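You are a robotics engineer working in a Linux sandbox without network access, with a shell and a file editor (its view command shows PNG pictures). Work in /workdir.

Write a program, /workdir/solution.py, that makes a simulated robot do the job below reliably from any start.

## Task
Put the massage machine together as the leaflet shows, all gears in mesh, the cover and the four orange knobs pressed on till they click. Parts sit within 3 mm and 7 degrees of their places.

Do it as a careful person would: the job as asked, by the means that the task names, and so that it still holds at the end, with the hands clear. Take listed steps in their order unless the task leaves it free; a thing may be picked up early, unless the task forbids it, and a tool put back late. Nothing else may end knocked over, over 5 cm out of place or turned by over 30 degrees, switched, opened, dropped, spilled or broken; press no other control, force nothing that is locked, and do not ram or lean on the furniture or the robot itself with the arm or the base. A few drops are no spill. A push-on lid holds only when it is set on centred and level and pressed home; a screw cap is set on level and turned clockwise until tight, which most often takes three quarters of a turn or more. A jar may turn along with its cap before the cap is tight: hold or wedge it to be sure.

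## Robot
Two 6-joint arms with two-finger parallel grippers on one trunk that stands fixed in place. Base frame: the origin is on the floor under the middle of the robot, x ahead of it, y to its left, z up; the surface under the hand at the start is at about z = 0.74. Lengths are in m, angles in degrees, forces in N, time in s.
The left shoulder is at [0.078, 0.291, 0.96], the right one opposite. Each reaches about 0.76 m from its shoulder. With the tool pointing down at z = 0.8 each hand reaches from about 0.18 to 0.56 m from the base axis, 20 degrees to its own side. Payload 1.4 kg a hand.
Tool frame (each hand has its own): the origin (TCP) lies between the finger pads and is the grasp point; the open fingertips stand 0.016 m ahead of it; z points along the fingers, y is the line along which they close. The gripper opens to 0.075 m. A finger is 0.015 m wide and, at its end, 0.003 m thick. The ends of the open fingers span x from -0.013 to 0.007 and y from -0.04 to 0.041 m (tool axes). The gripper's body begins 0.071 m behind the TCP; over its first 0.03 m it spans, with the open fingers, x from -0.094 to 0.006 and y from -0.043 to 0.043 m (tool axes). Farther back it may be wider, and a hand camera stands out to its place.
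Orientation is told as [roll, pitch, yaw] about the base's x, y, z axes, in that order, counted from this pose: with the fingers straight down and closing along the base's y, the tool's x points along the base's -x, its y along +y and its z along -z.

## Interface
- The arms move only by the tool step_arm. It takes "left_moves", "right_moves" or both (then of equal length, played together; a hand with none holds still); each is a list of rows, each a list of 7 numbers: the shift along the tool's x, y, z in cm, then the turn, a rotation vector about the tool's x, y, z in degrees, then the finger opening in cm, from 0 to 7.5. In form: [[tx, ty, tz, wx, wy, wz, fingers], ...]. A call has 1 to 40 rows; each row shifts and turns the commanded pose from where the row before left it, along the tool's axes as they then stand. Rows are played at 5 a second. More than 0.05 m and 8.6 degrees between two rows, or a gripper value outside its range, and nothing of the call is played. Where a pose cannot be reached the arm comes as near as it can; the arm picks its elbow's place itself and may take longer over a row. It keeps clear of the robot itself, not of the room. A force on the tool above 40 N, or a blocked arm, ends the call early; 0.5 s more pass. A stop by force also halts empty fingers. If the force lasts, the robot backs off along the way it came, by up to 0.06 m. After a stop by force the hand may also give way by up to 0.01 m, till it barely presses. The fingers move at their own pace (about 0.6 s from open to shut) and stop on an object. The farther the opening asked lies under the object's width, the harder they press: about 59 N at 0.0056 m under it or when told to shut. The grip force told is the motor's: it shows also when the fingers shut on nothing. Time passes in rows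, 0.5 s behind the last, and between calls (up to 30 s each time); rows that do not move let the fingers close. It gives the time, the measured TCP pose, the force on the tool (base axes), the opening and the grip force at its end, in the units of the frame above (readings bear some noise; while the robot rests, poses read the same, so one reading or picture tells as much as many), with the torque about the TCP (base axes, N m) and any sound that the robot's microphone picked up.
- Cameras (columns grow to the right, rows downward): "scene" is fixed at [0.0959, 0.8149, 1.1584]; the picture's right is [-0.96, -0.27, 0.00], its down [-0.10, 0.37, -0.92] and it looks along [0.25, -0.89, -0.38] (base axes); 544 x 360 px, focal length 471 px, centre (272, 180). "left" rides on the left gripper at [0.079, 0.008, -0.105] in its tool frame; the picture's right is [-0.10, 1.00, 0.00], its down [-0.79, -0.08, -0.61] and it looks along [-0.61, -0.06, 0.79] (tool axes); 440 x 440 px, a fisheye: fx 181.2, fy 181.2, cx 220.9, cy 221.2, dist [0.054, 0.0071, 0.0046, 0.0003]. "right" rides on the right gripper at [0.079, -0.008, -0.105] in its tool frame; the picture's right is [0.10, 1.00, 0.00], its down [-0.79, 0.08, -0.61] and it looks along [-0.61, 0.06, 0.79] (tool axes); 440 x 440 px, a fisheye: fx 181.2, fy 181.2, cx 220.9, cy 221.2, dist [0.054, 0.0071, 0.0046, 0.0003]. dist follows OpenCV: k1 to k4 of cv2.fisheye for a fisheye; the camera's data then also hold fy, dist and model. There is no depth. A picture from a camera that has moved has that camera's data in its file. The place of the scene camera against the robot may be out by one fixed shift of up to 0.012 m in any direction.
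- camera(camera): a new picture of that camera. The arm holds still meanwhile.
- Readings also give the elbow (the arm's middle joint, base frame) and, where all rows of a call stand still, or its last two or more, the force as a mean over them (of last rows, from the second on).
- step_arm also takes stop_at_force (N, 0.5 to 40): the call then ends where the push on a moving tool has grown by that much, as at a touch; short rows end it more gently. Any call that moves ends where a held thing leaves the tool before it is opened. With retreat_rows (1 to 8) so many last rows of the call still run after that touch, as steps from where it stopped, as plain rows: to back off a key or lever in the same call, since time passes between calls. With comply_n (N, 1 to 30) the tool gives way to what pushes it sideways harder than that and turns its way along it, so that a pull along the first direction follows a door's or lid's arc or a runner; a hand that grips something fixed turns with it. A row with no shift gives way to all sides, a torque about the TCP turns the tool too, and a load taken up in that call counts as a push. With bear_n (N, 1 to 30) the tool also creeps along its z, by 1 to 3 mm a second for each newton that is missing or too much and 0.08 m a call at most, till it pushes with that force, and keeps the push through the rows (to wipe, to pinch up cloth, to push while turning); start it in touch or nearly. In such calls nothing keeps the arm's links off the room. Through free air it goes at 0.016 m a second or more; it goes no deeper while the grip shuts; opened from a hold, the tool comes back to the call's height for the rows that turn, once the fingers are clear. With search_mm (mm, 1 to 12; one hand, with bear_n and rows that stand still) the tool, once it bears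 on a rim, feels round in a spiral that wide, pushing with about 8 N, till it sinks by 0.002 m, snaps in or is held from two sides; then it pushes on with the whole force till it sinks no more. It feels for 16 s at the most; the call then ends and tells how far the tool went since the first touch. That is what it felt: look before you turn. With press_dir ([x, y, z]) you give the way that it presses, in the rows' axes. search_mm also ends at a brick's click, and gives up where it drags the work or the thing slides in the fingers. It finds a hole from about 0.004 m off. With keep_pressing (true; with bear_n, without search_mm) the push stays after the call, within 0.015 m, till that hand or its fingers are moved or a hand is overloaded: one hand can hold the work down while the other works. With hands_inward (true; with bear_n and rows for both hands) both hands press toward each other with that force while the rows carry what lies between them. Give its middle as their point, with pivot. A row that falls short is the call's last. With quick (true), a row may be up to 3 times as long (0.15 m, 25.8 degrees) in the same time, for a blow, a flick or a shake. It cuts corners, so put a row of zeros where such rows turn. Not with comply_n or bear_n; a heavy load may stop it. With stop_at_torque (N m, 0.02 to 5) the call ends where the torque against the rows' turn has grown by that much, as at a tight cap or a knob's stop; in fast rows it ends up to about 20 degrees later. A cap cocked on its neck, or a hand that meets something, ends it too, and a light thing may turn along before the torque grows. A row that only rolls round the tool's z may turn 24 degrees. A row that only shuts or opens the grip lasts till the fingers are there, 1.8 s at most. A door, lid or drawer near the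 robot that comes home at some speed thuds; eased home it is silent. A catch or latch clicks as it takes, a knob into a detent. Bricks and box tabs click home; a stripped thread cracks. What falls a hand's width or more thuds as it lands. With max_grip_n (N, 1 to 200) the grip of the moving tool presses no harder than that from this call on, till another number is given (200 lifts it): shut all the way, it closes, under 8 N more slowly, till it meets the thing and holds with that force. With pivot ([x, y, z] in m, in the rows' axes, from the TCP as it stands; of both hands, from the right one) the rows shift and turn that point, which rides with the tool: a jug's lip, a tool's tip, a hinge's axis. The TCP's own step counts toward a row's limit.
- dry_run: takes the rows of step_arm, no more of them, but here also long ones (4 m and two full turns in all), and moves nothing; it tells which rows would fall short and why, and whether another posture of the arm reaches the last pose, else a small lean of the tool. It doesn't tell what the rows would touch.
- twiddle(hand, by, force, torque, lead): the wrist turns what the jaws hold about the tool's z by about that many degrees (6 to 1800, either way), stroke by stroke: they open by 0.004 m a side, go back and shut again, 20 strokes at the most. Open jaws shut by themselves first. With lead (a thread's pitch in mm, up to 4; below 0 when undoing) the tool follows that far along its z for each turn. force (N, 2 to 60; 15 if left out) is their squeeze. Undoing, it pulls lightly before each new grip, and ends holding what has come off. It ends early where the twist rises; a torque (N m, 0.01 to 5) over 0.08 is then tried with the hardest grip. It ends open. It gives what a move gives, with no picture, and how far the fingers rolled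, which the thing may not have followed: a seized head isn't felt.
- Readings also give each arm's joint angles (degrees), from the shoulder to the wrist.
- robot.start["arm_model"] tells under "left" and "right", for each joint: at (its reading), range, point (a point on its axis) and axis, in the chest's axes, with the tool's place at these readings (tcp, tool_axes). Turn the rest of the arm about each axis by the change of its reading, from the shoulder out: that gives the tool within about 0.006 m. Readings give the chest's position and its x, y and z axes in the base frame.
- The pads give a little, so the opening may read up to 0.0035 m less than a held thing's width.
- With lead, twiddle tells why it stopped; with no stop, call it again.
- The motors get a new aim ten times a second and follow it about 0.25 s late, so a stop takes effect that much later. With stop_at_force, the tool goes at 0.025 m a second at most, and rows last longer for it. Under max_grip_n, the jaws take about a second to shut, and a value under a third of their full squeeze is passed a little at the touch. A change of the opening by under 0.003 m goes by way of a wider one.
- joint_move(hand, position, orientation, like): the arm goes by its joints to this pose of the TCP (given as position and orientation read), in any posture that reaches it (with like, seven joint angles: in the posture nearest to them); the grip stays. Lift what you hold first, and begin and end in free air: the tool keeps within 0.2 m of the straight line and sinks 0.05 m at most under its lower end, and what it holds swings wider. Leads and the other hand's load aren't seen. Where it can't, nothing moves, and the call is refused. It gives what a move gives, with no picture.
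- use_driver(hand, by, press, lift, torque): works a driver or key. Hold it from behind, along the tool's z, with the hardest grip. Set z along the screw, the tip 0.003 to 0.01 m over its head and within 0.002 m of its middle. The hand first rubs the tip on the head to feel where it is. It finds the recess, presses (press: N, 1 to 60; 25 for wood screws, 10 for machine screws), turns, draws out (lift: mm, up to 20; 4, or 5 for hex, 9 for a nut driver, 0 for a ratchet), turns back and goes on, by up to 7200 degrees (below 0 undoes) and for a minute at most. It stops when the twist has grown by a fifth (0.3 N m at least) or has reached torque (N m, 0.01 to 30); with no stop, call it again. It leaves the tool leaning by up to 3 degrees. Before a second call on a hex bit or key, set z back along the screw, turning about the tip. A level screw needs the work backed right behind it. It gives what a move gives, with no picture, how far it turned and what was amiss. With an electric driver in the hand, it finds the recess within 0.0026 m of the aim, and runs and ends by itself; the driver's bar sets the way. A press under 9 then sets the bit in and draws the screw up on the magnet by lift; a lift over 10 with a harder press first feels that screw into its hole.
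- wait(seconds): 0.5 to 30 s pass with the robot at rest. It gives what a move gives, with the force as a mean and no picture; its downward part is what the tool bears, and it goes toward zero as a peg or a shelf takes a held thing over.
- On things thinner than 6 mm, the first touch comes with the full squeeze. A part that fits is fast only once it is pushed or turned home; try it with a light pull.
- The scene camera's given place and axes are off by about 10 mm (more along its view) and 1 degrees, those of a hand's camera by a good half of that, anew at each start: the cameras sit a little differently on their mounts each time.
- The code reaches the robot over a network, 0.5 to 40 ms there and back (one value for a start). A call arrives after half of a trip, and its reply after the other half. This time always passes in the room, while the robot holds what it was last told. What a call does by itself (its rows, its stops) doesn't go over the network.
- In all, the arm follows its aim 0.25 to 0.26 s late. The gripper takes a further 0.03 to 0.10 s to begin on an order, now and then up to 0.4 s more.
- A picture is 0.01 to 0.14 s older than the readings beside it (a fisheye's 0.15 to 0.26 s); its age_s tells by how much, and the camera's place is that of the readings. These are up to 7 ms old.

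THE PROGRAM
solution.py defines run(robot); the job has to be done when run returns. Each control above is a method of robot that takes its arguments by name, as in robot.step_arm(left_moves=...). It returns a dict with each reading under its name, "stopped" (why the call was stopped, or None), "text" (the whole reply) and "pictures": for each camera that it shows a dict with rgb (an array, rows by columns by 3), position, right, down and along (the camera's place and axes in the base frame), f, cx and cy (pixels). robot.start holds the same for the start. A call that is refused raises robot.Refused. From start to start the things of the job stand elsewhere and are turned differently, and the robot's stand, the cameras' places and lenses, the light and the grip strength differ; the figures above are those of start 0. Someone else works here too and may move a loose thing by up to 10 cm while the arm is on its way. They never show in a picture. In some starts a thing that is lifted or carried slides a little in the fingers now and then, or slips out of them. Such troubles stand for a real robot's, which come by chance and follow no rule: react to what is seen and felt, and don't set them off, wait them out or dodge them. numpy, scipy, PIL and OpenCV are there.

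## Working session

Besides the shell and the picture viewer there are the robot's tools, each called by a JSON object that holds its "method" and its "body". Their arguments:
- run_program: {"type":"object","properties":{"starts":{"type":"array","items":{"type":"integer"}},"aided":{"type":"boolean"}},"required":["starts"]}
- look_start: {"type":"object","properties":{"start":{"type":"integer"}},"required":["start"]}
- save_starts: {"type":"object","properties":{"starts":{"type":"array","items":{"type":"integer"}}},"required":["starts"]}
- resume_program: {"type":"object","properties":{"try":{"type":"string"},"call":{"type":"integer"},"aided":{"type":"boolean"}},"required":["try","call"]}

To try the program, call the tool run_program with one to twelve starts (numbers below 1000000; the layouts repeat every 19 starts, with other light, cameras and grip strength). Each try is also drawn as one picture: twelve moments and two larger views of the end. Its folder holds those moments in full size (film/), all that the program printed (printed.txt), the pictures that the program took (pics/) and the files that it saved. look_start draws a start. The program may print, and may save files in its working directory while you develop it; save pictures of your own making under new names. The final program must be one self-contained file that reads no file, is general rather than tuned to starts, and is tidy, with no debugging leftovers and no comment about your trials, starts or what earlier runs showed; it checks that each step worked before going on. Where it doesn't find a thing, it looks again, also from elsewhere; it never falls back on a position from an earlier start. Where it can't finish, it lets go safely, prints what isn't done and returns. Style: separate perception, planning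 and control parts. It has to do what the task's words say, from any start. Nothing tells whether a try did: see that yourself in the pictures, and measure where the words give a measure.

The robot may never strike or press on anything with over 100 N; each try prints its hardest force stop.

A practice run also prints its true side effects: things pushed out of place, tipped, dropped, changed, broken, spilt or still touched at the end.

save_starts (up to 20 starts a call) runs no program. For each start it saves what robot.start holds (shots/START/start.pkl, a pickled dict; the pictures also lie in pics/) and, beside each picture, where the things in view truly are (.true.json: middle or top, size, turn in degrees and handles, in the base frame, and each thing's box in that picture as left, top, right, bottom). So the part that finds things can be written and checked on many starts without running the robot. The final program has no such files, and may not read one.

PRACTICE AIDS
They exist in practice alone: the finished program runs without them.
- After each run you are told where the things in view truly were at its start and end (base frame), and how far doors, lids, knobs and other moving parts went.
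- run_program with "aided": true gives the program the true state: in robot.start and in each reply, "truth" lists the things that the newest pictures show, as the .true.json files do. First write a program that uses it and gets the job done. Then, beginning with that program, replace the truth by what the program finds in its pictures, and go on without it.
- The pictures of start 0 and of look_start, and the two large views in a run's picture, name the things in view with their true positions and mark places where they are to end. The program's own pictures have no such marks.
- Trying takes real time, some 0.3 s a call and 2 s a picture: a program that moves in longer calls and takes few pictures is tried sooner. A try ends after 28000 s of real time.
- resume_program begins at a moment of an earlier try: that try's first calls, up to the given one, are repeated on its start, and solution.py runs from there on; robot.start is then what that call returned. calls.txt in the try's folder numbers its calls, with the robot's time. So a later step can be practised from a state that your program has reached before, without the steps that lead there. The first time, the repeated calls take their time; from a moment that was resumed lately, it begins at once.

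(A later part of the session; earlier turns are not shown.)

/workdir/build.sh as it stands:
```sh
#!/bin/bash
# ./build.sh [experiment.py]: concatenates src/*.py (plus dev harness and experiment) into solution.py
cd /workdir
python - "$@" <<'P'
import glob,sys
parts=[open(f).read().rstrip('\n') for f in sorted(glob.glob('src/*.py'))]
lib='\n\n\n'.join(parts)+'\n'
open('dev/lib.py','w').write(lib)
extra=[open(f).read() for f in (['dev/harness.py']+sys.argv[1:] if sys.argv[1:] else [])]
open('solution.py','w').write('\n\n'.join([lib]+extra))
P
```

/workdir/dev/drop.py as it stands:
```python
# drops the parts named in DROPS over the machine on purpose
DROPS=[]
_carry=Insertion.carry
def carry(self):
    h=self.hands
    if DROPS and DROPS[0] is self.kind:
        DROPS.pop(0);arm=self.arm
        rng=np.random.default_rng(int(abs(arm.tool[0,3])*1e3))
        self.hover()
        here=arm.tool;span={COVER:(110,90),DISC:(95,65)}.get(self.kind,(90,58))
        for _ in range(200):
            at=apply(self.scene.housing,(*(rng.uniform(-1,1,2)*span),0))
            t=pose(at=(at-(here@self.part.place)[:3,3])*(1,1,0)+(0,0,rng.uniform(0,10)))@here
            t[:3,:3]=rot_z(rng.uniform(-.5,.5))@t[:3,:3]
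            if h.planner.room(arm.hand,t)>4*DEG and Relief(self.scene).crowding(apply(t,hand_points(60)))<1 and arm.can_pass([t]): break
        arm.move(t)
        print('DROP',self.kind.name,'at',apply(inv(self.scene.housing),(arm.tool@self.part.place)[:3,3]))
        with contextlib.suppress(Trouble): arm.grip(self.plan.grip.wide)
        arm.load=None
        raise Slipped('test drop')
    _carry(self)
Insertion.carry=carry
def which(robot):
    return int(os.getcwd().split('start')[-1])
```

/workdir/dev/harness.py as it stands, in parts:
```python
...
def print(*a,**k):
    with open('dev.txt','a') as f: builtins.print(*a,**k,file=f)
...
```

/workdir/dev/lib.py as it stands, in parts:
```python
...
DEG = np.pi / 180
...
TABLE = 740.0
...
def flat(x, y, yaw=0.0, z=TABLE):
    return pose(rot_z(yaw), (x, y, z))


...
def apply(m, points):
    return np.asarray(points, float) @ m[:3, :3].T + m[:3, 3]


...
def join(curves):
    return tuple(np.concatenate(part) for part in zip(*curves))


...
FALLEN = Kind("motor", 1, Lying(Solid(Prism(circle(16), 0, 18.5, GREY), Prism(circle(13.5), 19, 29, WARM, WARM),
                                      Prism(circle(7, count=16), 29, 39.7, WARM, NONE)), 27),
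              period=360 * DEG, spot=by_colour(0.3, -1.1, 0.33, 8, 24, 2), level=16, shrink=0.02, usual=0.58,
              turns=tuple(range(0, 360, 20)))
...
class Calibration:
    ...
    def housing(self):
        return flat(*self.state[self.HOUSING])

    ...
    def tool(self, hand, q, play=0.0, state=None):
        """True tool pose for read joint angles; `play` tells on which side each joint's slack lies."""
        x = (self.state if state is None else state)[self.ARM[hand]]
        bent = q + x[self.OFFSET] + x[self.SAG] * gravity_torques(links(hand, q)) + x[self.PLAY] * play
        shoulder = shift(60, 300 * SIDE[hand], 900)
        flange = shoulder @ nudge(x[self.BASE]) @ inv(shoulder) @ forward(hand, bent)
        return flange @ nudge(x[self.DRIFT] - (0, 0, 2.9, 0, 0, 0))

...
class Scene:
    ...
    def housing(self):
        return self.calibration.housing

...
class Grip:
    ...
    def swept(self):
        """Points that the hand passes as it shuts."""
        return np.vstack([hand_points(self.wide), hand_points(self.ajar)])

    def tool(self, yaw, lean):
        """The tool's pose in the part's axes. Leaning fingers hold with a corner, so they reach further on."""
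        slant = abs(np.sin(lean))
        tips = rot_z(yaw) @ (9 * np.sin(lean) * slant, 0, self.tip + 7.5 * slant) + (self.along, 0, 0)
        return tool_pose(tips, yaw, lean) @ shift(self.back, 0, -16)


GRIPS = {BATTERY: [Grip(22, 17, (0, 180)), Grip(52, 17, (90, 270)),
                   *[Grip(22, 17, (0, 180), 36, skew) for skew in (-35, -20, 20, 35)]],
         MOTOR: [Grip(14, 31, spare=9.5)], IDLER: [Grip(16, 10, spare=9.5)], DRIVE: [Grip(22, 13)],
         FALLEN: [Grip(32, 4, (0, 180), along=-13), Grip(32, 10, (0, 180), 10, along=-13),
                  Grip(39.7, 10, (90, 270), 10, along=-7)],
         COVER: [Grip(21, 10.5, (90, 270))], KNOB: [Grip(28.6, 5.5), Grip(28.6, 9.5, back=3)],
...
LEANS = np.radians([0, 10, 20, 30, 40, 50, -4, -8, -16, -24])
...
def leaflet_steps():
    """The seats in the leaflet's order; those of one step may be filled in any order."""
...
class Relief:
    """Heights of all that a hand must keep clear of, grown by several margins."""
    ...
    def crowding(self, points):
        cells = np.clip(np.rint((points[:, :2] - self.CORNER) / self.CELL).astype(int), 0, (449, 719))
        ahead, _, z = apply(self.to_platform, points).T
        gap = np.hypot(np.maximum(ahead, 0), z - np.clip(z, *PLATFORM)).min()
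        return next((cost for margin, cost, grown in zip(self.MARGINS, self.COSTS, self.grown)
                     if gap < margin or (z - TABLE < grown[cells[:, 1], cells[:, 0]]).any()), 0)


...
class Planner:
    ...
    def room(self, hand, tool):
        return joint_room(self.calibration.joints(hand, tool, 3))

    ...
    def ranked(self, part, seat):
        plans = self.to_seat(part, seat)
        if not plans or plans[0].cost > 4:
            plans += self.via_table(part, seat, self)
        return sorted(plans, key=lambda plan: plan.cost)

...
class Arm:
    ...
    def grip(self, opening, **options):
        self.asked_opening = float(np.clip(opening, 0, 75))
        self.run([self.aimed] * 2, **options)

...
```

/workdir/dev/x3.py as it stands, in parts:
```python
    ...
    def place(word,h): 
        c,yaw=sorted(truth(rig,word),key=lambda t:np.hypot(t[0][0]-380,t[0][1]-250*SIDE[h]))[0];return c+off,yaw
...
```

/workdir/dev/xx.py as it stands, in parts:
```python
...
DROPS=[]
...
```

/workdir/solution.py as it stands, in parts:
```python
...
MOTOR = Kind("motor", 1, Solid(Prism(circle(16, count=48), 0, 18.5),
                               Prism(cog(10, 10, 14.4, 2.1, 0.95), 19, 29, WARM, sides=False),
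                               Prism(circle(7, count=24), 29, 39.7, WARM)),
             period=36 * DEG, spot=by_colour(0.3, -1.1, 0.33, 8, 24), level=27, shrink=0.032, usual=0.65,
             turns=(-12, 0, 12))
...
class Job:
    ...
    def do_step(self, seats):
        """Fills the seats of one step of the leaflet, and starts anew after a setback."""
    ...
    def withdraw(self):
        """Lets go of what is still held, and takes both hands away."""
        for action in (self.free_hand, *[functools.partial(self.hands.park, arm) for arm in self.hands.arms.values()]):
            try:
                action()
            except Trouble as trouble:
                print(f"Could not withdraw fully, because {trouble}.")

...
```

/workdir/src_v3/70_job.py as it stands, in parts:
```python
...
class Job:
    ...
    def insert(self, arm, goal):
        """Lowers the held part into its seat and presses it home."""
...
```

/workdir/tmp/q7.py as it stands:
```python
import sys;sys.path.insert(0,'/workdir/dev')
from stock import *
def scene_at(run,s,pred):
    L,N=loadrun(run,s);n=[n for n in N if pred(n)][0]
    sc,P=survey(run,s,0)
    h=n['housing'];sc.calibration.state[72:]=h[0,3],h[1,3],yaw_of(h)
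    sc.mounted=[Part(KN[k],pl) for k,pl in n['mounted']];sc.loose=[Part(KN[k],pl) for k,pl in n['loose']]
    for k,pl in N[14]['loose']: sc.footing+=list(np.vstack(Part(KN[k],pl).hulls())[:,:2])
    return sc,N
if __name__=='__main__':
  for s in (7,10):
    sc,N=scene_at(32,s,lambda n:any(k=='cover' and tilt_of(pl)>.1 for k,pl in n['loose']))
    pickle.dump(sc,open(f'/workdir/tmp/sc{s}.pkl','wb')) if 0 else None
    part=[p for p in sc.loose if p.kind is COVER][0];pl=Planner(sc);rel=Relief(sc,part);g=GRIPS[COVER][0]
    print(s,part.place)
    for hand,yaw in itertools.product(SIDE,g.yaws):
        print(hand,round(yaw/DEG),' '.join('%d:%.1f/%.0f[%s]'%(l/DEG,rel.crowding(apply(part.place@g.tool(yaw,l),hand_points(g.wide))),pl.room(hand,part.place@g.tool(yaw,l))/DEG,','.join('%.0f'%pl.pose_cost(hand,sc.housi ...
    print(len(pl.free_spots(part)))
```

```bash
cd /workdir; export OMP_NUM_THREADS=1 OPENBLAS_NUM_THREADS=1; grep -h "STRAYS motor\|DROP motor" runs/032_start{2,11,14}/dev.txt | uniq | head -12; cat > tmp/q12.py <<'E'
import sys;sys.path.insert(0,'/workdir/tmp')
from q7 import *
sc,N=scene_at(33,17,lambda n:any(k=='motor' and pl[2,3]>TABLE+5 for k,pl in n['loose']))
part=[p for p in sc.loose if p.kind.name=='motor'][0];part.kind=FALLEN
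pl=Planner(sc);rel=Relief(sc,part)
for g in GRIPS[FALLEN]:
 for hand in ['right']:
  for yaw in g.yaws:
    print(g.width,g.tip,hand,round(yaw/DEG),' '.join('%d:%.1f/%.0f'%(l/DEG,rel.crowding(apply(part.place@g.tool(yaw,l),g.swept())),pl.room(hand,part.place@g.tool(yaw,l))/DEG) for l in LEANS))
E
python tmp/q12.py
```

```text
DROP motor at [57.7  3.5 76.6]
STRAYS motor [('astray', 'F', [17.0, 40.0, 8.0], 1)]
STRAYS motor [('astray', 'F', [20.0, 43.0, 8.0], 7)]
STRAYS motor [('astray', 'F', [18.0, 41.0, 8.0], 1)]
STRAYS motor [('astray', 'F', [18.0, 41.0, 9.0], 1)]
STRAYS motor [('astray', 'F', [18.0, 42.0, 8.0], 4)]
STRAYS motor [('astray', 'F', [17.0, 41.0, 7.0], 2)]
STRAYS motor [('table', '', [-12.0, 131.0, 0.0], 0)]
DROP motor at [-77.4   2.   58.7]
STRAYS motor [('astray', 'F', [-65.0, 58.0, 7.0], 1)]
STRAYS motor [('astray', 'F', [-65.0, 58.0, 5.0], 2)]
STRAYS motor [('astray', 'F', [-65.0, 59.0, 7.0], 3)]
32 4 right 0 0:inf/12 10:inf/7 20:inf/2 29:inf/-4 40:inf/-11 50:inf/-19 -4:inf/14 -8:inf/15 -16:inf/19 -24:inf/22
32 4 right 180 0:inf/46 10:inf/52 20:inf/49 29:inf/46 40:inf/42 50:inf/38 -4:inf/43 -8:inf/40 -16:inf/34 -24:inf/26
32 10 right 0 0:inf/12 10:inf/7 20:inf/2 29:inf/-4 40:inf/-11 50:inf/-19 -4:inf/14 -8:inf/15 -16:inf/19 -24:inf/22
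32 10 right 180 0:inf/45 10:inf/51 20:inf/49 29:inf/46 40:inf/42 50:inf/38 -4:inf/42 -8:inf/39 -16:inf/33 -24:inf/26
39.7 10 right 90 0:inf/42 10:inf/56 20:inf/60 29:inf/49 40:inf/39 50:inf/31 -4:inf/35 -8:inf/29 -16:inf/16 -24:inf/1
39.7 10 right 270 0:inf/-38 10:inf/-40 20:inf/-43 29:inf/-45 40:inf/-48 50:inf/-57 -4:inf/-37 -8:inf/-36 -16:inf/-35 -24:inf/-34
```

```bash
cd /workdir; export OMP_NUM_THREADS=1 OPENBLAS_NUM_THREADS=1; cat > tmp/q12.py <<'E'
import sys;sys.path.insert(0,'/workdir/tmp')
from q7 import *
sc,N=scene_at(33,17,lambda n:any(k=='motor' and pl[2,3]>TABLE+5 for k,pl in n['loose']))
part=[p for p in sc.loose if p.kind.name=='motor'][0];part.kind=FALLEN
pl=Planner(sc);seat=leaflet_steps()[1][0];part.origin=[p for k,p in N[14]['loose'] if k=='motor'][0]
for at,yaw in (((-65,58),0),((-65,58),180),((-75,23),100),((60,56),0),((60,56),180),((91,20),90),((91,-20),-90),((-60,-56),0),((17,40),0),((17,40),90),((17,40),180)):
    part.place=sc.housing@flat(*at,yaw*DEG,6.6)
    R=pl.ranked(part,seat)
    print(at,yaw,[(p.hand,p.grip.width,p.grip.tip,round(p.lean/DEG),round(float(p.cost),1)) for p in R[:3]])
E
python tmp/q12.py
```

```text
(-65, 58) 0 []
(-65, 58) 180 [('left', 39.7, 10, 40, 5.7), ('left', 39.7, 10, 40, 5.7), ('left', 39.7, 10, 40, 5.7)]
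(-75, 23) 100 [('left', 32, 10, 40, 5.7), ('left', 32, 10, 40, 5.7), ('left', 32, 10, 40, 5.7)]
(60, 56) 0 [('right', 39.7, 10, 40, 3.7), ('right', 39.7, 10, 40, 4.1), ('right', 39.7, 10, 30, 5.4)]
(60, 56) 180 []
(91, 20) 90 [('right', 39.7, 10, 0, 3.0), ('right', 39.7, 10, 0, 3.3), ('right', 39.7, 10, 0, 3.4)]
(91, -20) -90 [('right', 39.7, 10, 0, 3.0), ('right', 39.7, 10, 0, 3.6), ('right', 39.7, 10, -4, 4.0)]
(-60, -56) 0 [('right', 39.7, 10, -4, 6.0), ('right', 39.7, 10, -4, 6.3), ('right', 39.7, 10, -4, 6.4)]
(17, 40) 0 [('right', 39.7, 10, 20, 2.5), ('right', 39.7, 10, 30, 2.7), ('right', 39.7, 10, 30, 2.7)]
(17, 40) 90 [('right', 32, 4, 0, 3.3)]
(17, 40) 180 [('right', 39.7, 10, 20, 2.5), ('right', 39.7, 10, 20, 2.8), ('right', 39.7, 10, 10, 3.0)]
```

```bash
cd /workdir; cat > dev/x23.py <<'E'
def _run(robot):
    job=Job(robot);bat,mot,i1,i2,dri,cov,dis,kno=job.steps
    DROPS.extend([MOTOR])
    try:
        for seats in [bat,mot]: job.do_step(seats)
        print('ALL DONE');builtins.print('ALL DONE')
    except Trouble as t: print('Stopped',t);builtins.print('Stopped',t)
    job.withdraw()
SURVEYS=4
E
cat dev/drop.py dev/x23.py > dev/xx.py; ./build.sh dev/xx.py; python -c "import ast;ast.parse(open('solution.py').read())"
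```

```text
(no output)
```

{"method": "run_program", "body": {"starts": [0,2,3,6,11,12,14,16,17,19], "aided": true}}

```text
start 0: the program ran to its end; ended at 471 s after 193 calls; force stops 0; side effects: none; picture: runs/034_start0/film.png
truly, at the start (base frame, m): machine housing middle [0.361, 0.04, 0.765], turned -90.0 degrees; gear motor middle [0.522, -0.121, 0.76], turned 42.0 degrees; battery pack middle [0.498, -0.191, 0.757], turned 132.0 degrees; idler gear middle [0.561, 0.234, 0.75], turned -72.0 degrees; drive gear middle [0.439, 0.347, 0.761], turned -103.0 degrees; kneading disc middle [0.424, 0.213, 0.751], turned -93.0 degrees; idler gear middle [0.688, -0.163, 0.75], turned -63.0 degrees; drive gear middle [0.517, 0.023, 0.761], turned -70.0 degrees; kneading disc middle [0.294, 0.31, 0.751], turned 76.0 degrees; massage knob middle [0.233, 0.223, 0.753], turned 96.0 degrees; massage knob middle [0.247, 0.153, 0.753], turned 87.0 degrees; massage knob middle [0.216, -0.078, 0.753], turned 108.0 degrees; massage knob middle [0.428, -0.14, 0.753], turned 3.0 degrees; machine cover middle [0.303, -0.236, 0.752], turned 100.0 degrees; machine leaflet middle [0.71, 0.09, 0.873], turned -92.0 degrees
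truly, at the end (base frame, m): machine housing middle [0.361, 0.04, 0.765], turned -90.0 degrees; gear motor middle [0.342, 0.033, 0.773], turned -85.0 degrees; battery pack middle [0.317, 0.04, 0.765], turned 90.0 degrees; idler gear middle [0.561, 0.234, 0.75], turned -72.0 degrees; drive gear middle [0.439, 0.347, 0.761], turned -103.0 degrees; kneading disc middle [0.424, 0.213, 0.751], turned -93.0 degrees; drive gear middle [0.517, 0.023, 0.761], turned -70.0 degrees; kneading disc middle [0.294, 0.31, 0.751], turned 76.0 degrees; massage knob middle [0.233, 0.223, 0.753], turned 96.0 degrees; massage knob middle [0.247, 0.153, 0.753], turned 87.0 degrees; massage knob middle [0.216, -0.078, 0.753], turned 108.0 degrees; massage knob middle [0.428, -0.14, 0.753], turned 3.0 degrees; machine cover middle [0.303, -0.236, 0.752], turned 100.0 degrees; green plug middle [0.459, -0.624, 0.748], turned 1.0 degrees; black plug middle [0.543, -0.626, 0.748], turned 1.0 degrees; yellow plug middle [0.629, -0.624, 0.748], turned 179.0 degrees
Stopped no motor was found within reach

start 2: the program ran to its end; ended at 282 s after 136 calls; force stops 0; side effects: none; picture: runs/034_start2/film.png
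truly, at the start (base frame, m): machine housing middle [0.464, -0.048, 0.765], turned -90.0 degrees; gear motor middle [0.588, 0.016, 0.76], turned -130.0 degrees; battery pack middle [0.586, -0.286, 0.757], turned -75.0 degrees; idler gear middle [0.473, 0.248, 0.75], turned 174.0 degrees; drive gear middle [0.604, 0.203, 0.761], turned -63.0 degrees; kneading disc middle [0.488, 0.125, 0.751], turned -90.0 degrees; idler gear middle [0.656, -0.302, 0.75], turned -56.0 degrees; drive gear middle [0.638, -0.111, 0.761], turned 67.0 degrees; kneading disc middle [0.364, 0.248, 0.751], turned 99.0 degrees; massage knob middle [0.328, 0.031, 0.753], turned -59.0 degrees; massage knob middle [0.331, -0.086, 0.753], turned -91.0 degrees; massage knob middle [0.428, -0.243, 0.753], turned -54.0 degrees; massage knob middle [0.413, 0.113, 0.753], turned -169.0 degrees; machine cover middle [0.423, -0.374, 0.752], turned 5.0 degrees
truly, at the end (base frame, m): machine housing middle [0.464, -0.048, 0.765], turned -90.0 degrees; gear motor middle [0.492, -0.033, 0.767], turned 108.0 degrees; battery pack middle [0.421, -0.048, 0.764], turned -90.0 degrees; idler gear middle [0.473, 0.248, 0.75], turned 174.0 degrees; drive gear middle [0.604, 0.203, 0.761], turned -63.0 degrees; kneading disc middle [0.488, 0.125, 0.751], turned -90.0 degrees; drive gear middle [0.638, -0.111, 0.761], turned 67.0 degrees; kneading disc middle [0.364, 0.248, 0.751], turned 99.0 degrees; massage knob middle [0.328, 0.031, 0.753], turned -59.0 degrees; massage knob middle [0.331, -0.086, 0.753], turned -91.0 degrees; massage knob middle [0.428, -0.243, 0.753], turned -54.0 degrees; massage knob middle [0.413, 0.113, 0.753], turned -169.0 degrees; machine cover middle [0.423, -0.374, 0.752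], turned 5.0 degrees
ALL DONE

start 3: the program ran to its end; ended at 442 s after 181 calls; force stops 0; side effects: none; picture: runs/034_start3/film.png
truly, at the start (base frame, m): machine housing middle [0.312, 0.049, 0.765], turned -88.0 degrees; gear motor middle [0.435, 0.051, 0.76], turned -83.0 degrees; battery pack middle [0.544, -0.244, 0.757], turned -5.0 degrees; idler gear middle [0.474, 0.216, 0.75], turned -73.0 degrees; drive gear middle [0.463, 0.127, 0.761], turned -75.0 degrees; kneading disc middle [0.352, 0.252, 0.751], turned -90.0 degrees; idler gear middle [0.445, -0.233, 0.75], turned -77.0 degrees; drive gear middle [0.458, -0.144, 0.761], turned -114.0 degrees; kneading disc middle [0.225, 0.304, 0.751], turned -17.0 degrees; massage knob middle [0.537, 0.279, 0.753], turned -67.0 degrees; massage knob middle [0.179, 0.14, 0.753], turned 106.0 degrees; massage knob middle [0.206, 0.213, 0.753], turned 65.0 degrees; massage knob middle [0.188, -0.021, 0.753], turned 20.0 degrees; machine cover middle [0.267, -0.185, 0.752], turned 4.0 degrees; machine leaflet middle [0.642, 0.023, 0.873], turned -84.0 degrees
truly, at the end (base frame, m): machine housing middle [0.312, 0.049, 0.765], turned -88.0 degrees; gear motor middle [0.255, 0.133, 0.763], turned -179.0 degrees; battery pack middle [0.269, 0.047, 0.764], turned 93.0 degrees; idler gear middle [0.474, 0.216, 0.75], turned -73.0 degrees; drive gear middle [0.463, 0.127, 0.761], turned -75.0 degrees; kneading disc middle [0.352, 0.252, 0.751], turned -90.0 degrees; idler gear middle [0.445, -0.233, 0.75], turned -77.0 degrees; drive gear middle [0.458, -0.144, 0.761], turned -114.0 degrees; kneading disc middle [0.225, 0.304, 0.751], turned -17.0 degrees; massage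 knob middle [0.537, 0.279, 0.753], turned -67.0 degrees; massage knob middle [0.179, 0.14, 0.753], turned 106.0 degrees; massage knob middle [0.206, 0.213, 0.753], turned 65.0 degrees; massage knob middle [0.188, -0.021, 0.753], turned 20.0 degrees; machine cover middle [0.267, -0.185, 0.752], turned 4.0 degrees; green plug middle [0.409, -0.624, 0.748], turned 1.0 degrees; black plug middle [0.493, -0.626, 0.748], turned 1.0 degrees
Stopped no motor was found within reach

start 6: the program ran to its end; ended at 549 s after 274 calls; force stops 0; side effects: none; picture: runs/034_start6/film.png
truly, at the start (base frame, m): machine housing middle [0.461, -0.01, 0.765], turned -90.0 degrees; gear motor middle [0.584, 0.042, 0.76], turned -81.0 degrees; battery pack middle [0.647, -0.002, 0.757], turned -110.0 degrees; idler gear middle [0.548, 0.138, 0.75], turned 16.0 degrees; drive gear middle [0.631, 0.133, 0.761], turned -99.0 degrees; kneading disc middle [0.53, 0.233, 0.751], turned 8.0 degrees; idler gear middle [0.607, -0.247, 0.75], turned -40.0 degrees; drive gear middle [0.6, -0.08, 0.761], turned -90.0 degrees; kneading disc middle [0.378, 0.179, 0.751], turned -93.0 degrees; massage knob middle [0.393, 0.257, 0.753], turned -176.0 degrees; massage knob middle [0.345, 0.018, 0.753], turned -24.0 degrees; massage knob middle [0.637, -0.186, 0.753], turned -41.0 degrees; massage knob middle [0.324, -0.108, 0.753], turned -160.0 degrees; machine cover middle [0.434, -0.29, 0.752], turned -20.0 degrees
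truly, at the end (base frame, m): machine housing middle [0.461, -0.01, 0.765], turned -90.0 degrees; gear motor middle [0.489, 0.005, 0.767], turned -109.0 degrees; battery pack middle [0.418, -0.01, 0.764], turned 90.0 degrees; drive gear middle [0.631, 0.133, 0.761], turned -99.0 degrees; kneading disc middle [0.53, 0.233, 0.751], turned 8.0 degrees; idler gear middle [0.607, -0.247, 0.75], turned -40.0 degrees; drive gear middle [0.6, -0.08, 0.761], turned -90.0 degrees; kneading disc middle [0.378, 0.179, 0.751], turned -93.0 degrees; massage knob middle [0.393, 0.257, 0.753], turned -176.0 degrees; massage knob middle [0.345, 0.018, 0.753], turned -24.0 degrees; massage knob middle [0.637, -0.186, 0.753], turned -41.0 degrees; massage knob middle [0.324, -0.108, 0.753], turned -160.0 degrees; machine cover middle [0.434, -0.29, 0.752], turned -20.0 degrees; green plug middle [0.559, -0.674, 0.748], turned 1.0 degrees
ALL DONE

start 11: the program ran to its end; ended at 494 s after 207 calls; force stops 0; side effects: none; picture: runs/034_start11/film.png
truly, at the start (base frame, m): machine housing middle [0.454, -0.046, 0.765], turned -90.0 degrees; gear motor middle [0.588, -0.023, 0.76], turned -39.0 degrees; battery pack middle [0.723, -0.332, 0.757], turned 137.0 degrees; idler gear middle [0.59, 0.192, 0.75], turned -105.0 degrees; drive gear middle [0.615, 0.108, 0.761], turned -29.0 degrees; kneading disc middle [0.479, 0.175, 0.751], turned -101.0 degrees; idler gear middle [0.619, -0.3, 0.75], turned -91.0 degrees; drive gear middle [0.635, -0.114, 0.761], turned -78.0 degrees; kneading disc middle [0.37, 0.125, 0.751], turned -90.0 degrees; massage knob middle [0.33, 0.018, 0.753], turned 69.0 degrees; massage knob middle [0.317, -0.058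, 0.753], turned 122.0 degrees; massage knob middle [0.372, 0.201, 0.753], turned 88.0 degrees; massage knob middle [0.335, -0.13, 0.753], turned 145.0 degrees; machine cover middle [0.46, -0.278, 0.752], turned 9.0 degrees
truly, at the end (base frame, m): machine housing middle [0.455, -0.046, 0.765], turned -90.0 degrees; gear motor middle [0.505, 0.045, 0.763], turned -90.0 degrees; battery pack middle [0.412, -0.045, 0.764], turned -90.0 degrees; idler gear middle [0.59, 0.192, 0.75], turned -105.0 degrees; drive gear middle [0.615, 0.108, 0.761], turned -29.0 degrees; kneading disc middle [0.479, 0.175, 0.751], turned -101.0 degrees; idler gear middle [0.619, -0.3, 0.75], turned -91.0 degrees; drive gear middle [0.635, -0.114, 0.761], turned -78.0 degrees; kneading disc middle [0.37, 0.125, 0.751], turned -90.0 degrees; massage knob middle [0.33, 0.018, 0.753], turned 69.0 degrees; massage knob middle [0.317, -0.058, 0.753], turned 122.0 degrees; massage knob middle [0.372, 0.201, 0.753], turned 88.0 degrees; massage knob middle [0.335, -0.13, 0.753], turned 145.0 degrees; machine cover middle [0.46, -0.278, 0.752], turned 9.0 degrees
Stopped no motor was found within reach

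start 12: the program ran to its end; ended at 442 s after 183 calls; force stops 0; side effects: none; picture: runs/034_start12/film.png
truly, at the start (base frame, m): machine housing middle [0.367, -0.024, 0.765], turned -94.0 degrees; gear motor middle [0.553, 0.021, 0.76], turned 173.0 degrees; battery pack middle [0.495, -0.13, 0.757], turned -163.0 degrees; idler gear middle [0.55, 0.106, 0.75], turned 120.0 degrees; drive gear middle [0.488, 0.292, 0.761], turned -159.0 degrees; kneading disc middle [0.382, 0.176, 0.751], turned -95.0 degrees; idler gear middle [0.491, -0.198, 0.75], turned 143.0 degrees; drive gear middle [0.644, -0.268, 0.761], turned -59.0 degrees; kneading disc middle [0.251, 0.182, 0.751], turned -92.0 degrees; massage knob middle [0.394, 0.261, 0.753], turned 55.0 degrees; massage knob middle [0.525, 0.171, 0.753], turned -96.0 degrees; massage knob middle [0.222, -0.021, 0.753], turned 101.0 degrees; massage knob middle [0.224, -0.178, 0.753], turned 31.0 degrees; machine cover middle [0.347, -0.289, 0.752], turned 92.0 degrees; machine leaflet middle [0.697, 0.015, 0.873], turned -91.0 degrees
truly, at the end (base frame, m): machine housing middle [0.367, -0.024, 0.765], turned -94.0 degrees; gear motor middle [0.349, -0.014, 0.771], turned 179.0 degrees; battery pack middle [0.323, -0.02, 0.765], turned -94.0 degrees; idler gear middle [0.55, 0.106, 0.75], turned 120.0 degrees; drive gear middle [0.488, 0.292, 0.761], turned -159.0 degrees; kneading disc middle [0.382, 0.176, 0.751], turned -95.0 degrees; idler gear middle [0.491, -0.198, 0.75], turned 143.0 degrees; drive gear middle [0.644, -0.268, 0.761], turned -59.0 degrees; kneading disc middle [0.251, 0.182, 0.751], turned -92.0 degrees; massage knob middle [0.394, 0.261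, 0.753], turned 55.0 degrees; massage knob middle [0.525, 0.171, 0.753], turned -96.0 degrees; massage knob middle [0.222, -0.021, 0.753], turned 101.0 degrees; massage knob middle [0.224, -0.178, 0.753], turned 31.0 degrees; machine cover middle [0.347, -0.289, 0.752], turned 92.0 degrees; green plug middle [0.459, -0.674, 0.748], turned 1.0 degrees; black plug middle [0.543, -0.676, 0.748], turned 1.0 degrees
Stopped no motor was found within reach

start 14: the program ran to its end; ended at 245 s after 122 calls; force stops 0; side effects: none; picture: runs/034_start14/film.png
truly, at the start (base frame, m): machine housing middle [0.405, 0.078, 0.765], turned -90.0 degrees; gear motor middle [0.518, 0.092, 0.76], turned -108.0 degrees; battery pack middle [0.574, -0.128, 0.757], turned 83.0 degrees; idler gear middle [0.585, 0.072, 0.75], turned -58.0 degrees; drive gear middle [0.578, 0.201, 0.761], turned -91.0 degrees; kneading disc middle [0.484, 0.303, 0.751], turned -178.0 degrees; idler gear middle [0.629, -0.219, 0.75], turned -59.0 degrees; drive gear middle [0.564, -0.019, 0.761], turned 174.0 degrees; kneading disc middle [0.407, 0.439, 0.751], turned 173.0 degrees; massage knob middle [0.333, 0.321, 0.753], turned 57.0 degrees; massage knob middle [0.277, 0.204, 0.753], turned -166.0 degrees; massage knob middle [0.28, 0.113, 0.753], turned 117.0 degrees; massage knob middle [0.276, 0.028, 0.753], turned 103.0 degrees; machine cover middle [0.37, -0.147, 0.752], turned -3.0 degrees
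truly, at the end (base frame, m): machine housing middle [0.405, 0.078, 0.765], turned -90.0 degrees; gear motor middle [0.433, 0.093, 0.767], turned -73.0 degrees; battery pack middle [0.362, 0.078, 0.764], turned 89.0 degrees; idler gear middle [0.585, 0.072, 0.75], turned -58.0 degrees; drive gear middle [0.578, 0.201, 0.761], turned -91.0 degrees; kneading disc middle [0.484, 0.303, 0.751], turned -178.0 degrees; idler gear middle [0.629, -0.219, 0.75], turned -59.0 degrees; drive gear middle [0.564, -0.019, 0.761], turned 174.0 degrees; kneading disc middle [0.407, 0.439, 0.751], turned 173.0 degrees; massage knob middle [0.333, 0.321, 0.753], turned 57.0 degrees; massage knob middle [0.277, 0.204, 0.753], turned -166.0 degrees; massage knob middle [0.28, 0.113, 0.753], turned 117.0 degrees; massage knob middle [0.276, 0.028, 0.753], turned 103.0 degrees; machine cover middle [0.37, -0.147, 0.752], turned -3.0 degrees; green plug middle [0.509, -0.574, 0.748], turned 1.0 degrees; black plug middle [0.593, -0.576, 0.748], turned 1.0 degrees
ALL DONE

start 16: the program ran to its end; ended at 443 s after 180 calls; force stops 0; side effects: none; picture: runs/034_start16/film.png
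truly, at the start (base frame, m): machine housing middle [0.411, 0.04, 0.765], turned -90.0 degrees; gear motor middle [0.536, 0.139, 0.76], turned 176.0 degrees; battery pack middle [0.541, -0.297, 0.757], turned -73.0 degrees; idler gear middle [0.494, 0.375, 0.75], turned -165.0 degrees; drive gear middle [0.56, -0.045, 0.761], turned 42.0 degrees; kneading disc middle [0.441, 0.261, 0.751], turned -94.0 degrees; idler gear middle [0.607, -0.179, 0.75], turned 37.0 degrees; drive gear middle [0.702, -0.226, 0.761], turned -135.0 degrees; kneading disc middle [0.32, 0.28, 0.751], turned 32.0 degrees; massage knob middle [0.286, 0.14, 0.753], turned 94.0 degrees; massage knob middle [0.276, 0.076, 0.753], turned -10.0 degrees; massage knob middle [0.285, 0.006, 0.753], turned 101.0 degrees; massage knob middle [0.29, -0.046, 0.753], turned 109.0 degrees; machine cover middle [0.384, -0.173, 0.752], turned -2.0 degrees; green plug middle [0.509, -0.624, 0.748], turned 1.0 degrees; black plug middle [0.593, -0.626, 0.748], turned 1.0 degrees
truly, at the end (base frame, m): machine housing middle [0.411, 0.04, 0.765], turned -90.0 degrees; gear motor middle [0.361, 0.131, 0.763], turned 58.0 degrees; battery pack middle [0.368, 0.04, 0.764], turned -90.0 degrees; idler gear middle [0.494, 0.375, 0.75], turned -165.0 degrees; drive gear middle [0.56, -0.045, 0.761], turned 42.0 degrees; kneading disc middle [0.441, 0.261, 0.751], turned -94.0 degrees; idler gear middle [0.607, -0.179, 0.75], turned 37.0 degrees; drive gear middle [0.702, -0.226, 0.761], turned -135.0 degrees; kneading disc middle [0.32, 0.28, 0.751], turned 32.0 degrees; massage knob middle [0.286, 0.14, 0.753], turned 94.0 degrees; massage knob middle [0.276, 0.076, 0.753], turned -10.0 degrees; massage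 knob middle [0.285, 0.006, 0.753], turned 101.0 degrees; massage knob middle [0.29, -0.046, 0.753], turned 109.0 degrees; machine cover middle [0.384, -0.173, 0.752], turned -2.0 degrees; green plug middle [0.509, -0.624, 0.748], turned 1.0 degrees; black plug middle [0.593, -0.626, 0.748], turned 1.0 degrees
Stopped no motor was found within reach

start 17: the program ran to its end; ended at 480 s after 199 calls; force stops 0; side effects: none; picture: runs/034_start17/film.png
truly, at the start (base frame, m): machine housing middle [0.468, -0.119, 0.765], turned -89.0 degrees; gear motor middle [0.614, 0.069, 0.76], turned -159.0 degrees; battery pack middle [0.638, -0.268, 0.757], turned -31.0 degrees; idler gear middle [0.55, 0.148, 0.75], turned 29.0 degrees; drive gear middle [0.62, -0.014, 0.761], turned 122.0 degrees; kneading disc middle [0.443, 0.213, 0.751], turned 3.0 degrees; idler gear middle [0.621, -0.399, 0.75], turned -90.0 degrees; drive gear middle [0.614, -0.108, 0.761], turned -90.0 degrees; kneading disc middle [0.38, 0.092, 0.751], turned 163.0 degrees; massage knob middle [0.517, 0.063, 0.753], turned -44.0 degrees; massage knob middle [0.341, -0.01, 0.753], turned -43.0 degrees; massage knob middle [0.328, -0.089, 0.753], turned 74.0 degrees; massage knob middle [0.325, -0.144, 0.753], turned 86.0 degrees; machine cover middle [0.44, -0.336, 0.752], turned 6.0 degrees
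truly, at the end (base frame, m): machine housing middle [0.468, -0.119, 0.765], turned -89.0 degrees; gear motor middle [0.516, -0.051, 0.763], turned -7.0 degrees; battery pack middle [0.425, -0.12, 0.764], turned 92.0 degrees; idler gear middle [0.55, 0.148, 0.75], turned 29.0 degrees; drive gear middle [0.62, -0.014, 0.761], turned 122.0 degrees; kneading disc middle [0.443, 0.213, 0.751], turned 3.0 degrees; idler gear middle [0.621, -0.399, 0.75], turned -90.0 degrees; drive gear middle [0.614, -0.108, 0.761], turned -90.0 degrees; kneading disc middle [0.38, 0.092, 0.751], turned 163.0 degrees; massage knob middle [0.517, 0.063, 0.753], turned -44.0 degrees; massage knob middle [0.341, -0.01, 0.753], turned -43.0 degrees; massage knob middle [0.328, -0.089, 0.753], turned 74.0 degrees; massage knob middle [0.325, -0.144, 0.753], turned 86.0 degrees; machine cover middle [0.44, -0.336, 0.752], turned 6.0 degrees
Stopped no motor was found within reach

start 19: the program ran to its end; ended at 302 s after 161 calls; force stops 0; side effects: none; picture: runs/034_start19/film.png
truly, at the start (base frame, m): machine housing middle [0.361, 0.04, 0.765], turned -90.0 degrees; gear motor middle [0.522, -0.121, 0.76], turned 42.0 degrees; battery pack middle [0.498, -0.192, 0.757], turned 132.0 degrees; idler gear middle [0.561, 0.234, 0.75], turned -72.0 degrees; drive gear middle [0.439, 0.347, 0.761], turned -103.0 degrees; kneading disc middle [0.424, 0.213, 0.751], turned -93.0 degrees; idler gear middle [0.688, -0.164, 0.75], turned -64.0 degrees; drive gear middle [0.517, 0.023, 0.761], turned -70.0 degrees; kneading disc middle [0.294, 0.309, 0.751], turned 76.0 degrees; massage knob middle [0.233, 0.223, 0.753], turned 96.0 degrees; massage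 knob middle [0.247, 0.153, 0.753], turned 87.0 degrees; massage knob middle [0.216, -0.078, 0.753], turned 108.0 degrees; massage knob middle [0.428, -0.14, 0.753], turned 3.0 degrees; machine cover middle [0.302, -0.236, 0.752], turned 100.0 degrees; machine leaflet middle [0.71, 0.09, 0.873], turned -92.0 degrees
truly, at the end (base frame, m): machine housing middle [0.361, 0.04, 0.765], turned -90.0 degrees; gear motor middle [0.389, 0.056, 0.767], turned 2.0 degrees; battery pack middle [0.318, 0.04, 0.764], turned 90.0 degrees; idler gear middle [0.561, 0.234, 0.75], turned -72.0 degrees; drive gear middle [0.439, 0.347, 0.761], turned -103.0 degrees; kneading disc middle [0.424, 0.213, 0.751], turned -93.0 degrees; drive gear middle [0.517, 0.023, 0.761], turned -70.0 degrees; kneading disc middle [0.294, 0.309, 0.751], turned 76.0 degrees; massage knob middle [0.233, 0.223, 0.753], turned 96.0 degrees; massage knob middle [0.247, 0.153, 0.753], turned 87.0 degrees; massage knob middle [0.216, -0.078, 0.753], turned 108.0 degrees; massage knob middle [0.428, -0.14, 0.753], turned 3.0 degrees; machine cover middle [0.302, -0.236, 0.752], turned 100.0 degrees; green plug middle [0.459, -0.624, 0.748], turned 1.0 degrees; black plug middle [0.543, -0.626, 0.748], turned 1.0 degrees
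ALL DONE
```

```bash
cd /workdir; for s in 0 2 3 6 11 12 14 16 17 19; do echo "== $s"; grep -h "STRAYS\|DROP\|Trying\|PICK motor\|Stopped" runs/034_start$s/dev.txt | uniq | cut -c1-150 | head -12; done; ls runs | tail -3; head -c 300 solution.py; tail -5 solution.py
```

```text
== 0
#64 t122 PICK motor right lean 0 heading 96 width 14 cost 0.3 
DROP motor at [-8.4 -7.  63. ]
Trying again, because test drop.
STRAYS motor [('astray', 'F', [19.0, -23.0, 23.0], 26)]
Trying again, because no motor was found within reach.
STRAYS motor [('astray', 'F', [18.0, -23.0, 22.0], 24)]
Trying again, because no motor was found within reach.
STRAYS motor [('astray', 'F', [20.0, -18.0, 23.0], 25)]
Trying again, because no motor was found within reach.
STRAYS motor [('astray', 'F', [12.0, -23.0, 26.0], 6)]
Stopped no motor was found within reach
== 2
#56 t124 PICK motor left lean 40 heading -22 width 14 cost 3.0 via table
#73 t153 PICK motor right lean 10 heading 144 width 14 cost 0.3 
DROP motor at [ -5.6 -45.6  67.7]
Trying again, because test drop.
STRAYS motor [('astray', '', [-8.0, -48.0, 42.0], 1)]
#117 t257 PICK motor right lean 10 heading 4 width 14 cost 0.3 
== 3
#57 t120 PICK motor left lean 0 heading -11 width 14 cost 0.0 
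DROP motor at [-39.  -50.6  69.3]
Trying again, because test drop.
STRAYS motor [('astray', 'F', [-80.0, -54.0, 7.0], 5)]
Trying again, because no motor was found within reach.
STRAYS motor [('astray', 'F', [-79.0, -53.0, 7.0], 1)]
Trying again, because no motor was found within reach.
STRAYS motor [('astray', 'F', [-79.0, -52.0, 7.0], 1)]
Trying again, because no motor was found within reach.
STRAYS motor [('astray', 'F', [-79.0, -53.0, 7.0], 2)]
Stopped no motor was found within reach
== 6
#73 t152 PICK motor left lean 30 heading -8 width 14 cost 2.7 
DROP motor at [-20.9 -20.7  62.9]
Trying again, because test drop.
STRAYS motor [('astray', 'F', [-42.0, 13.0, 7.0], 7)]
#118 t253 PICK motor left lean 20 heading -82 width 39.7 cost 2.5 via table
#134 t275 PICK motor left lean 0 heading 63 width 32 cost 0.3 via table
Trying again, because the motor is no longer in its place.
STRAYS motor []
#181 t378 PICK motor left lean -16 heading 85 width 14 cost 3.8 
Trying again, because the motor was not gripped.
STRAYS motor [('astray', 'F', [-128.0, 1.0, -1.0], 6)]
#218 t468 PICK motor left lean 40 heading -94 width 32 cost 4.9 via table
== 11
Trying again, because the right hand cannot reach there.
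#80 t159 PICK motor right lean 30 heading 12 width 14 cost 3.0 
DROP motor at [  7.9 -25.2  66.7]
Trying again, because test drop.
STRAYS motor [('astray', 'F', [-91.0, 43.0, 5.0], 3)]
Trying again, because no motor was found within reach.
STRAYS motor [('astray', 'F', [-93.0, 43.0, 5.0], 9)]
Trying again, because no motor was found within reach.
STRAYS motor [('table', 'F', [-92.0, 44.0, 0.0], 0)]
Trying again, because no motor was found within reach.
STRAYS motor [('table', 'F', [-92.0, 43.0, 0.0], 0)]
Stopped no motor was found within reach
== 12
#55 t110 PICK motor right lean 30 heading 20 width 14 cost 2.7 
DROP motor at [ 7.  -6.4 66.2]
Trying again, because test drop.
STRAYS motor [('astray', 'F', [-20.0, -21.0, 18.0], 19)]
Trying again, because no motor was found within reach.
STRAYS motor []
Trying again, because no motor was found within reach.
STRAYS motor [('astray', 'F', [-20.0, -21.0, 21.0], 20)]
Trying again, because no motor was found within reach.
STRAYS motor [('astray', 'F', [-20.0, -17.0, 18.0], 19)]
Stopped no motor was found within reach
== 14
#56 t115 PICK motor left lean 10 heading -0 width 14 cost 0.3 
DROP motor at [ 86.6 -39.9  62.8]
Trying again, because test drop.
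STRAYS motor [('astray', '', [86.0, -40.0, 10.0], 1)]
#99 t213 PICK motor left lean 0 heading -89 width 14 cost 1.3 
== 16
#56 t111 PICK motor left lean 0 heading 71 width 14 cost 0.0 
DROP motor at [-70.3 -19.7  61.2]
Trying again, because test drop.
STRAYS motor [('astray', 'F', [-94.0, -56.0, 7.0], 0)]
Trying again, because no motor was found within reach.
STRAYS motor [('astray', 'F', [-95.0, -56.0, 5.0], 1)]
Trying again, because no motor was found within reach.
STRAYS motor [('astray', 'F', [-92.0, -57.0, 7.0], 9)]
Trying again, because no motor was found within reach.
STRAYS motor [('astray', 'F', [-93.0, -56.0, 7.0], 4)]
Stopped no motor was found within reach
== 17
#73 t142 PICK motor left lean 30 heading -15 width 14 cost 3.2 
DROP motor at [-31.    5.5  54.8]
Trying again, because test drop.
STRAYS motor [('astray', 'F', [-73.0, 52.0, 7.0], 3)]
Trying again, because no motor was found within reach.
STRAYS motor [('astray', 'F', [-73.0, 53.0, 8.0], 5)]
Trying again, because no motor was found within reach.
STRAYS motor [('astray', 'F', [-73.0, 52.0, 7.0], 0)]
Trying again, because no motor was found within reach.
STRAYS motor [('astray', 'F', [-73.0, 53.0, 6.0], 5)]
Stopped no motor was found within reach
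== 19
#54 t108 PICK motor right lean 0 heading 110 width 14 cost 0.3 
DROP motor at [-34.1  -8.6  60.5]
Trying again, because test drop.
STRAYS motor [('astray', 'F', [-52.0, -52.0, 5.0], 3)]
#98 t213 PICK motor left lean -24 heading 18 width 32 cost 6.5 via table
#120 t246 PICK motor left lean -4 heading 60 width 32 cost 0.0 via table
#138 t273 PICK motor left lean 0 heading 0 width 14 cost 0.0 
034_start2
034_start3
034_start6
"""Assembles the massage machine with two arms and their hand cameras."""
import contextlib
import copy
import dataclasses
import functools
import itertools

import cv2
import numpy as np
from scipy.spatial.transform import Rotation


# ---------------------------------------------------------------        for seats in [bat,mot]: job.do_step(seats)
        print('ALL DONE');builtins.print('ALL DONE')
    except Trouble as t: print('Stopped',t);builtins.print('Stopped',t)
    job.withdraw()
SURVEYS=4
```

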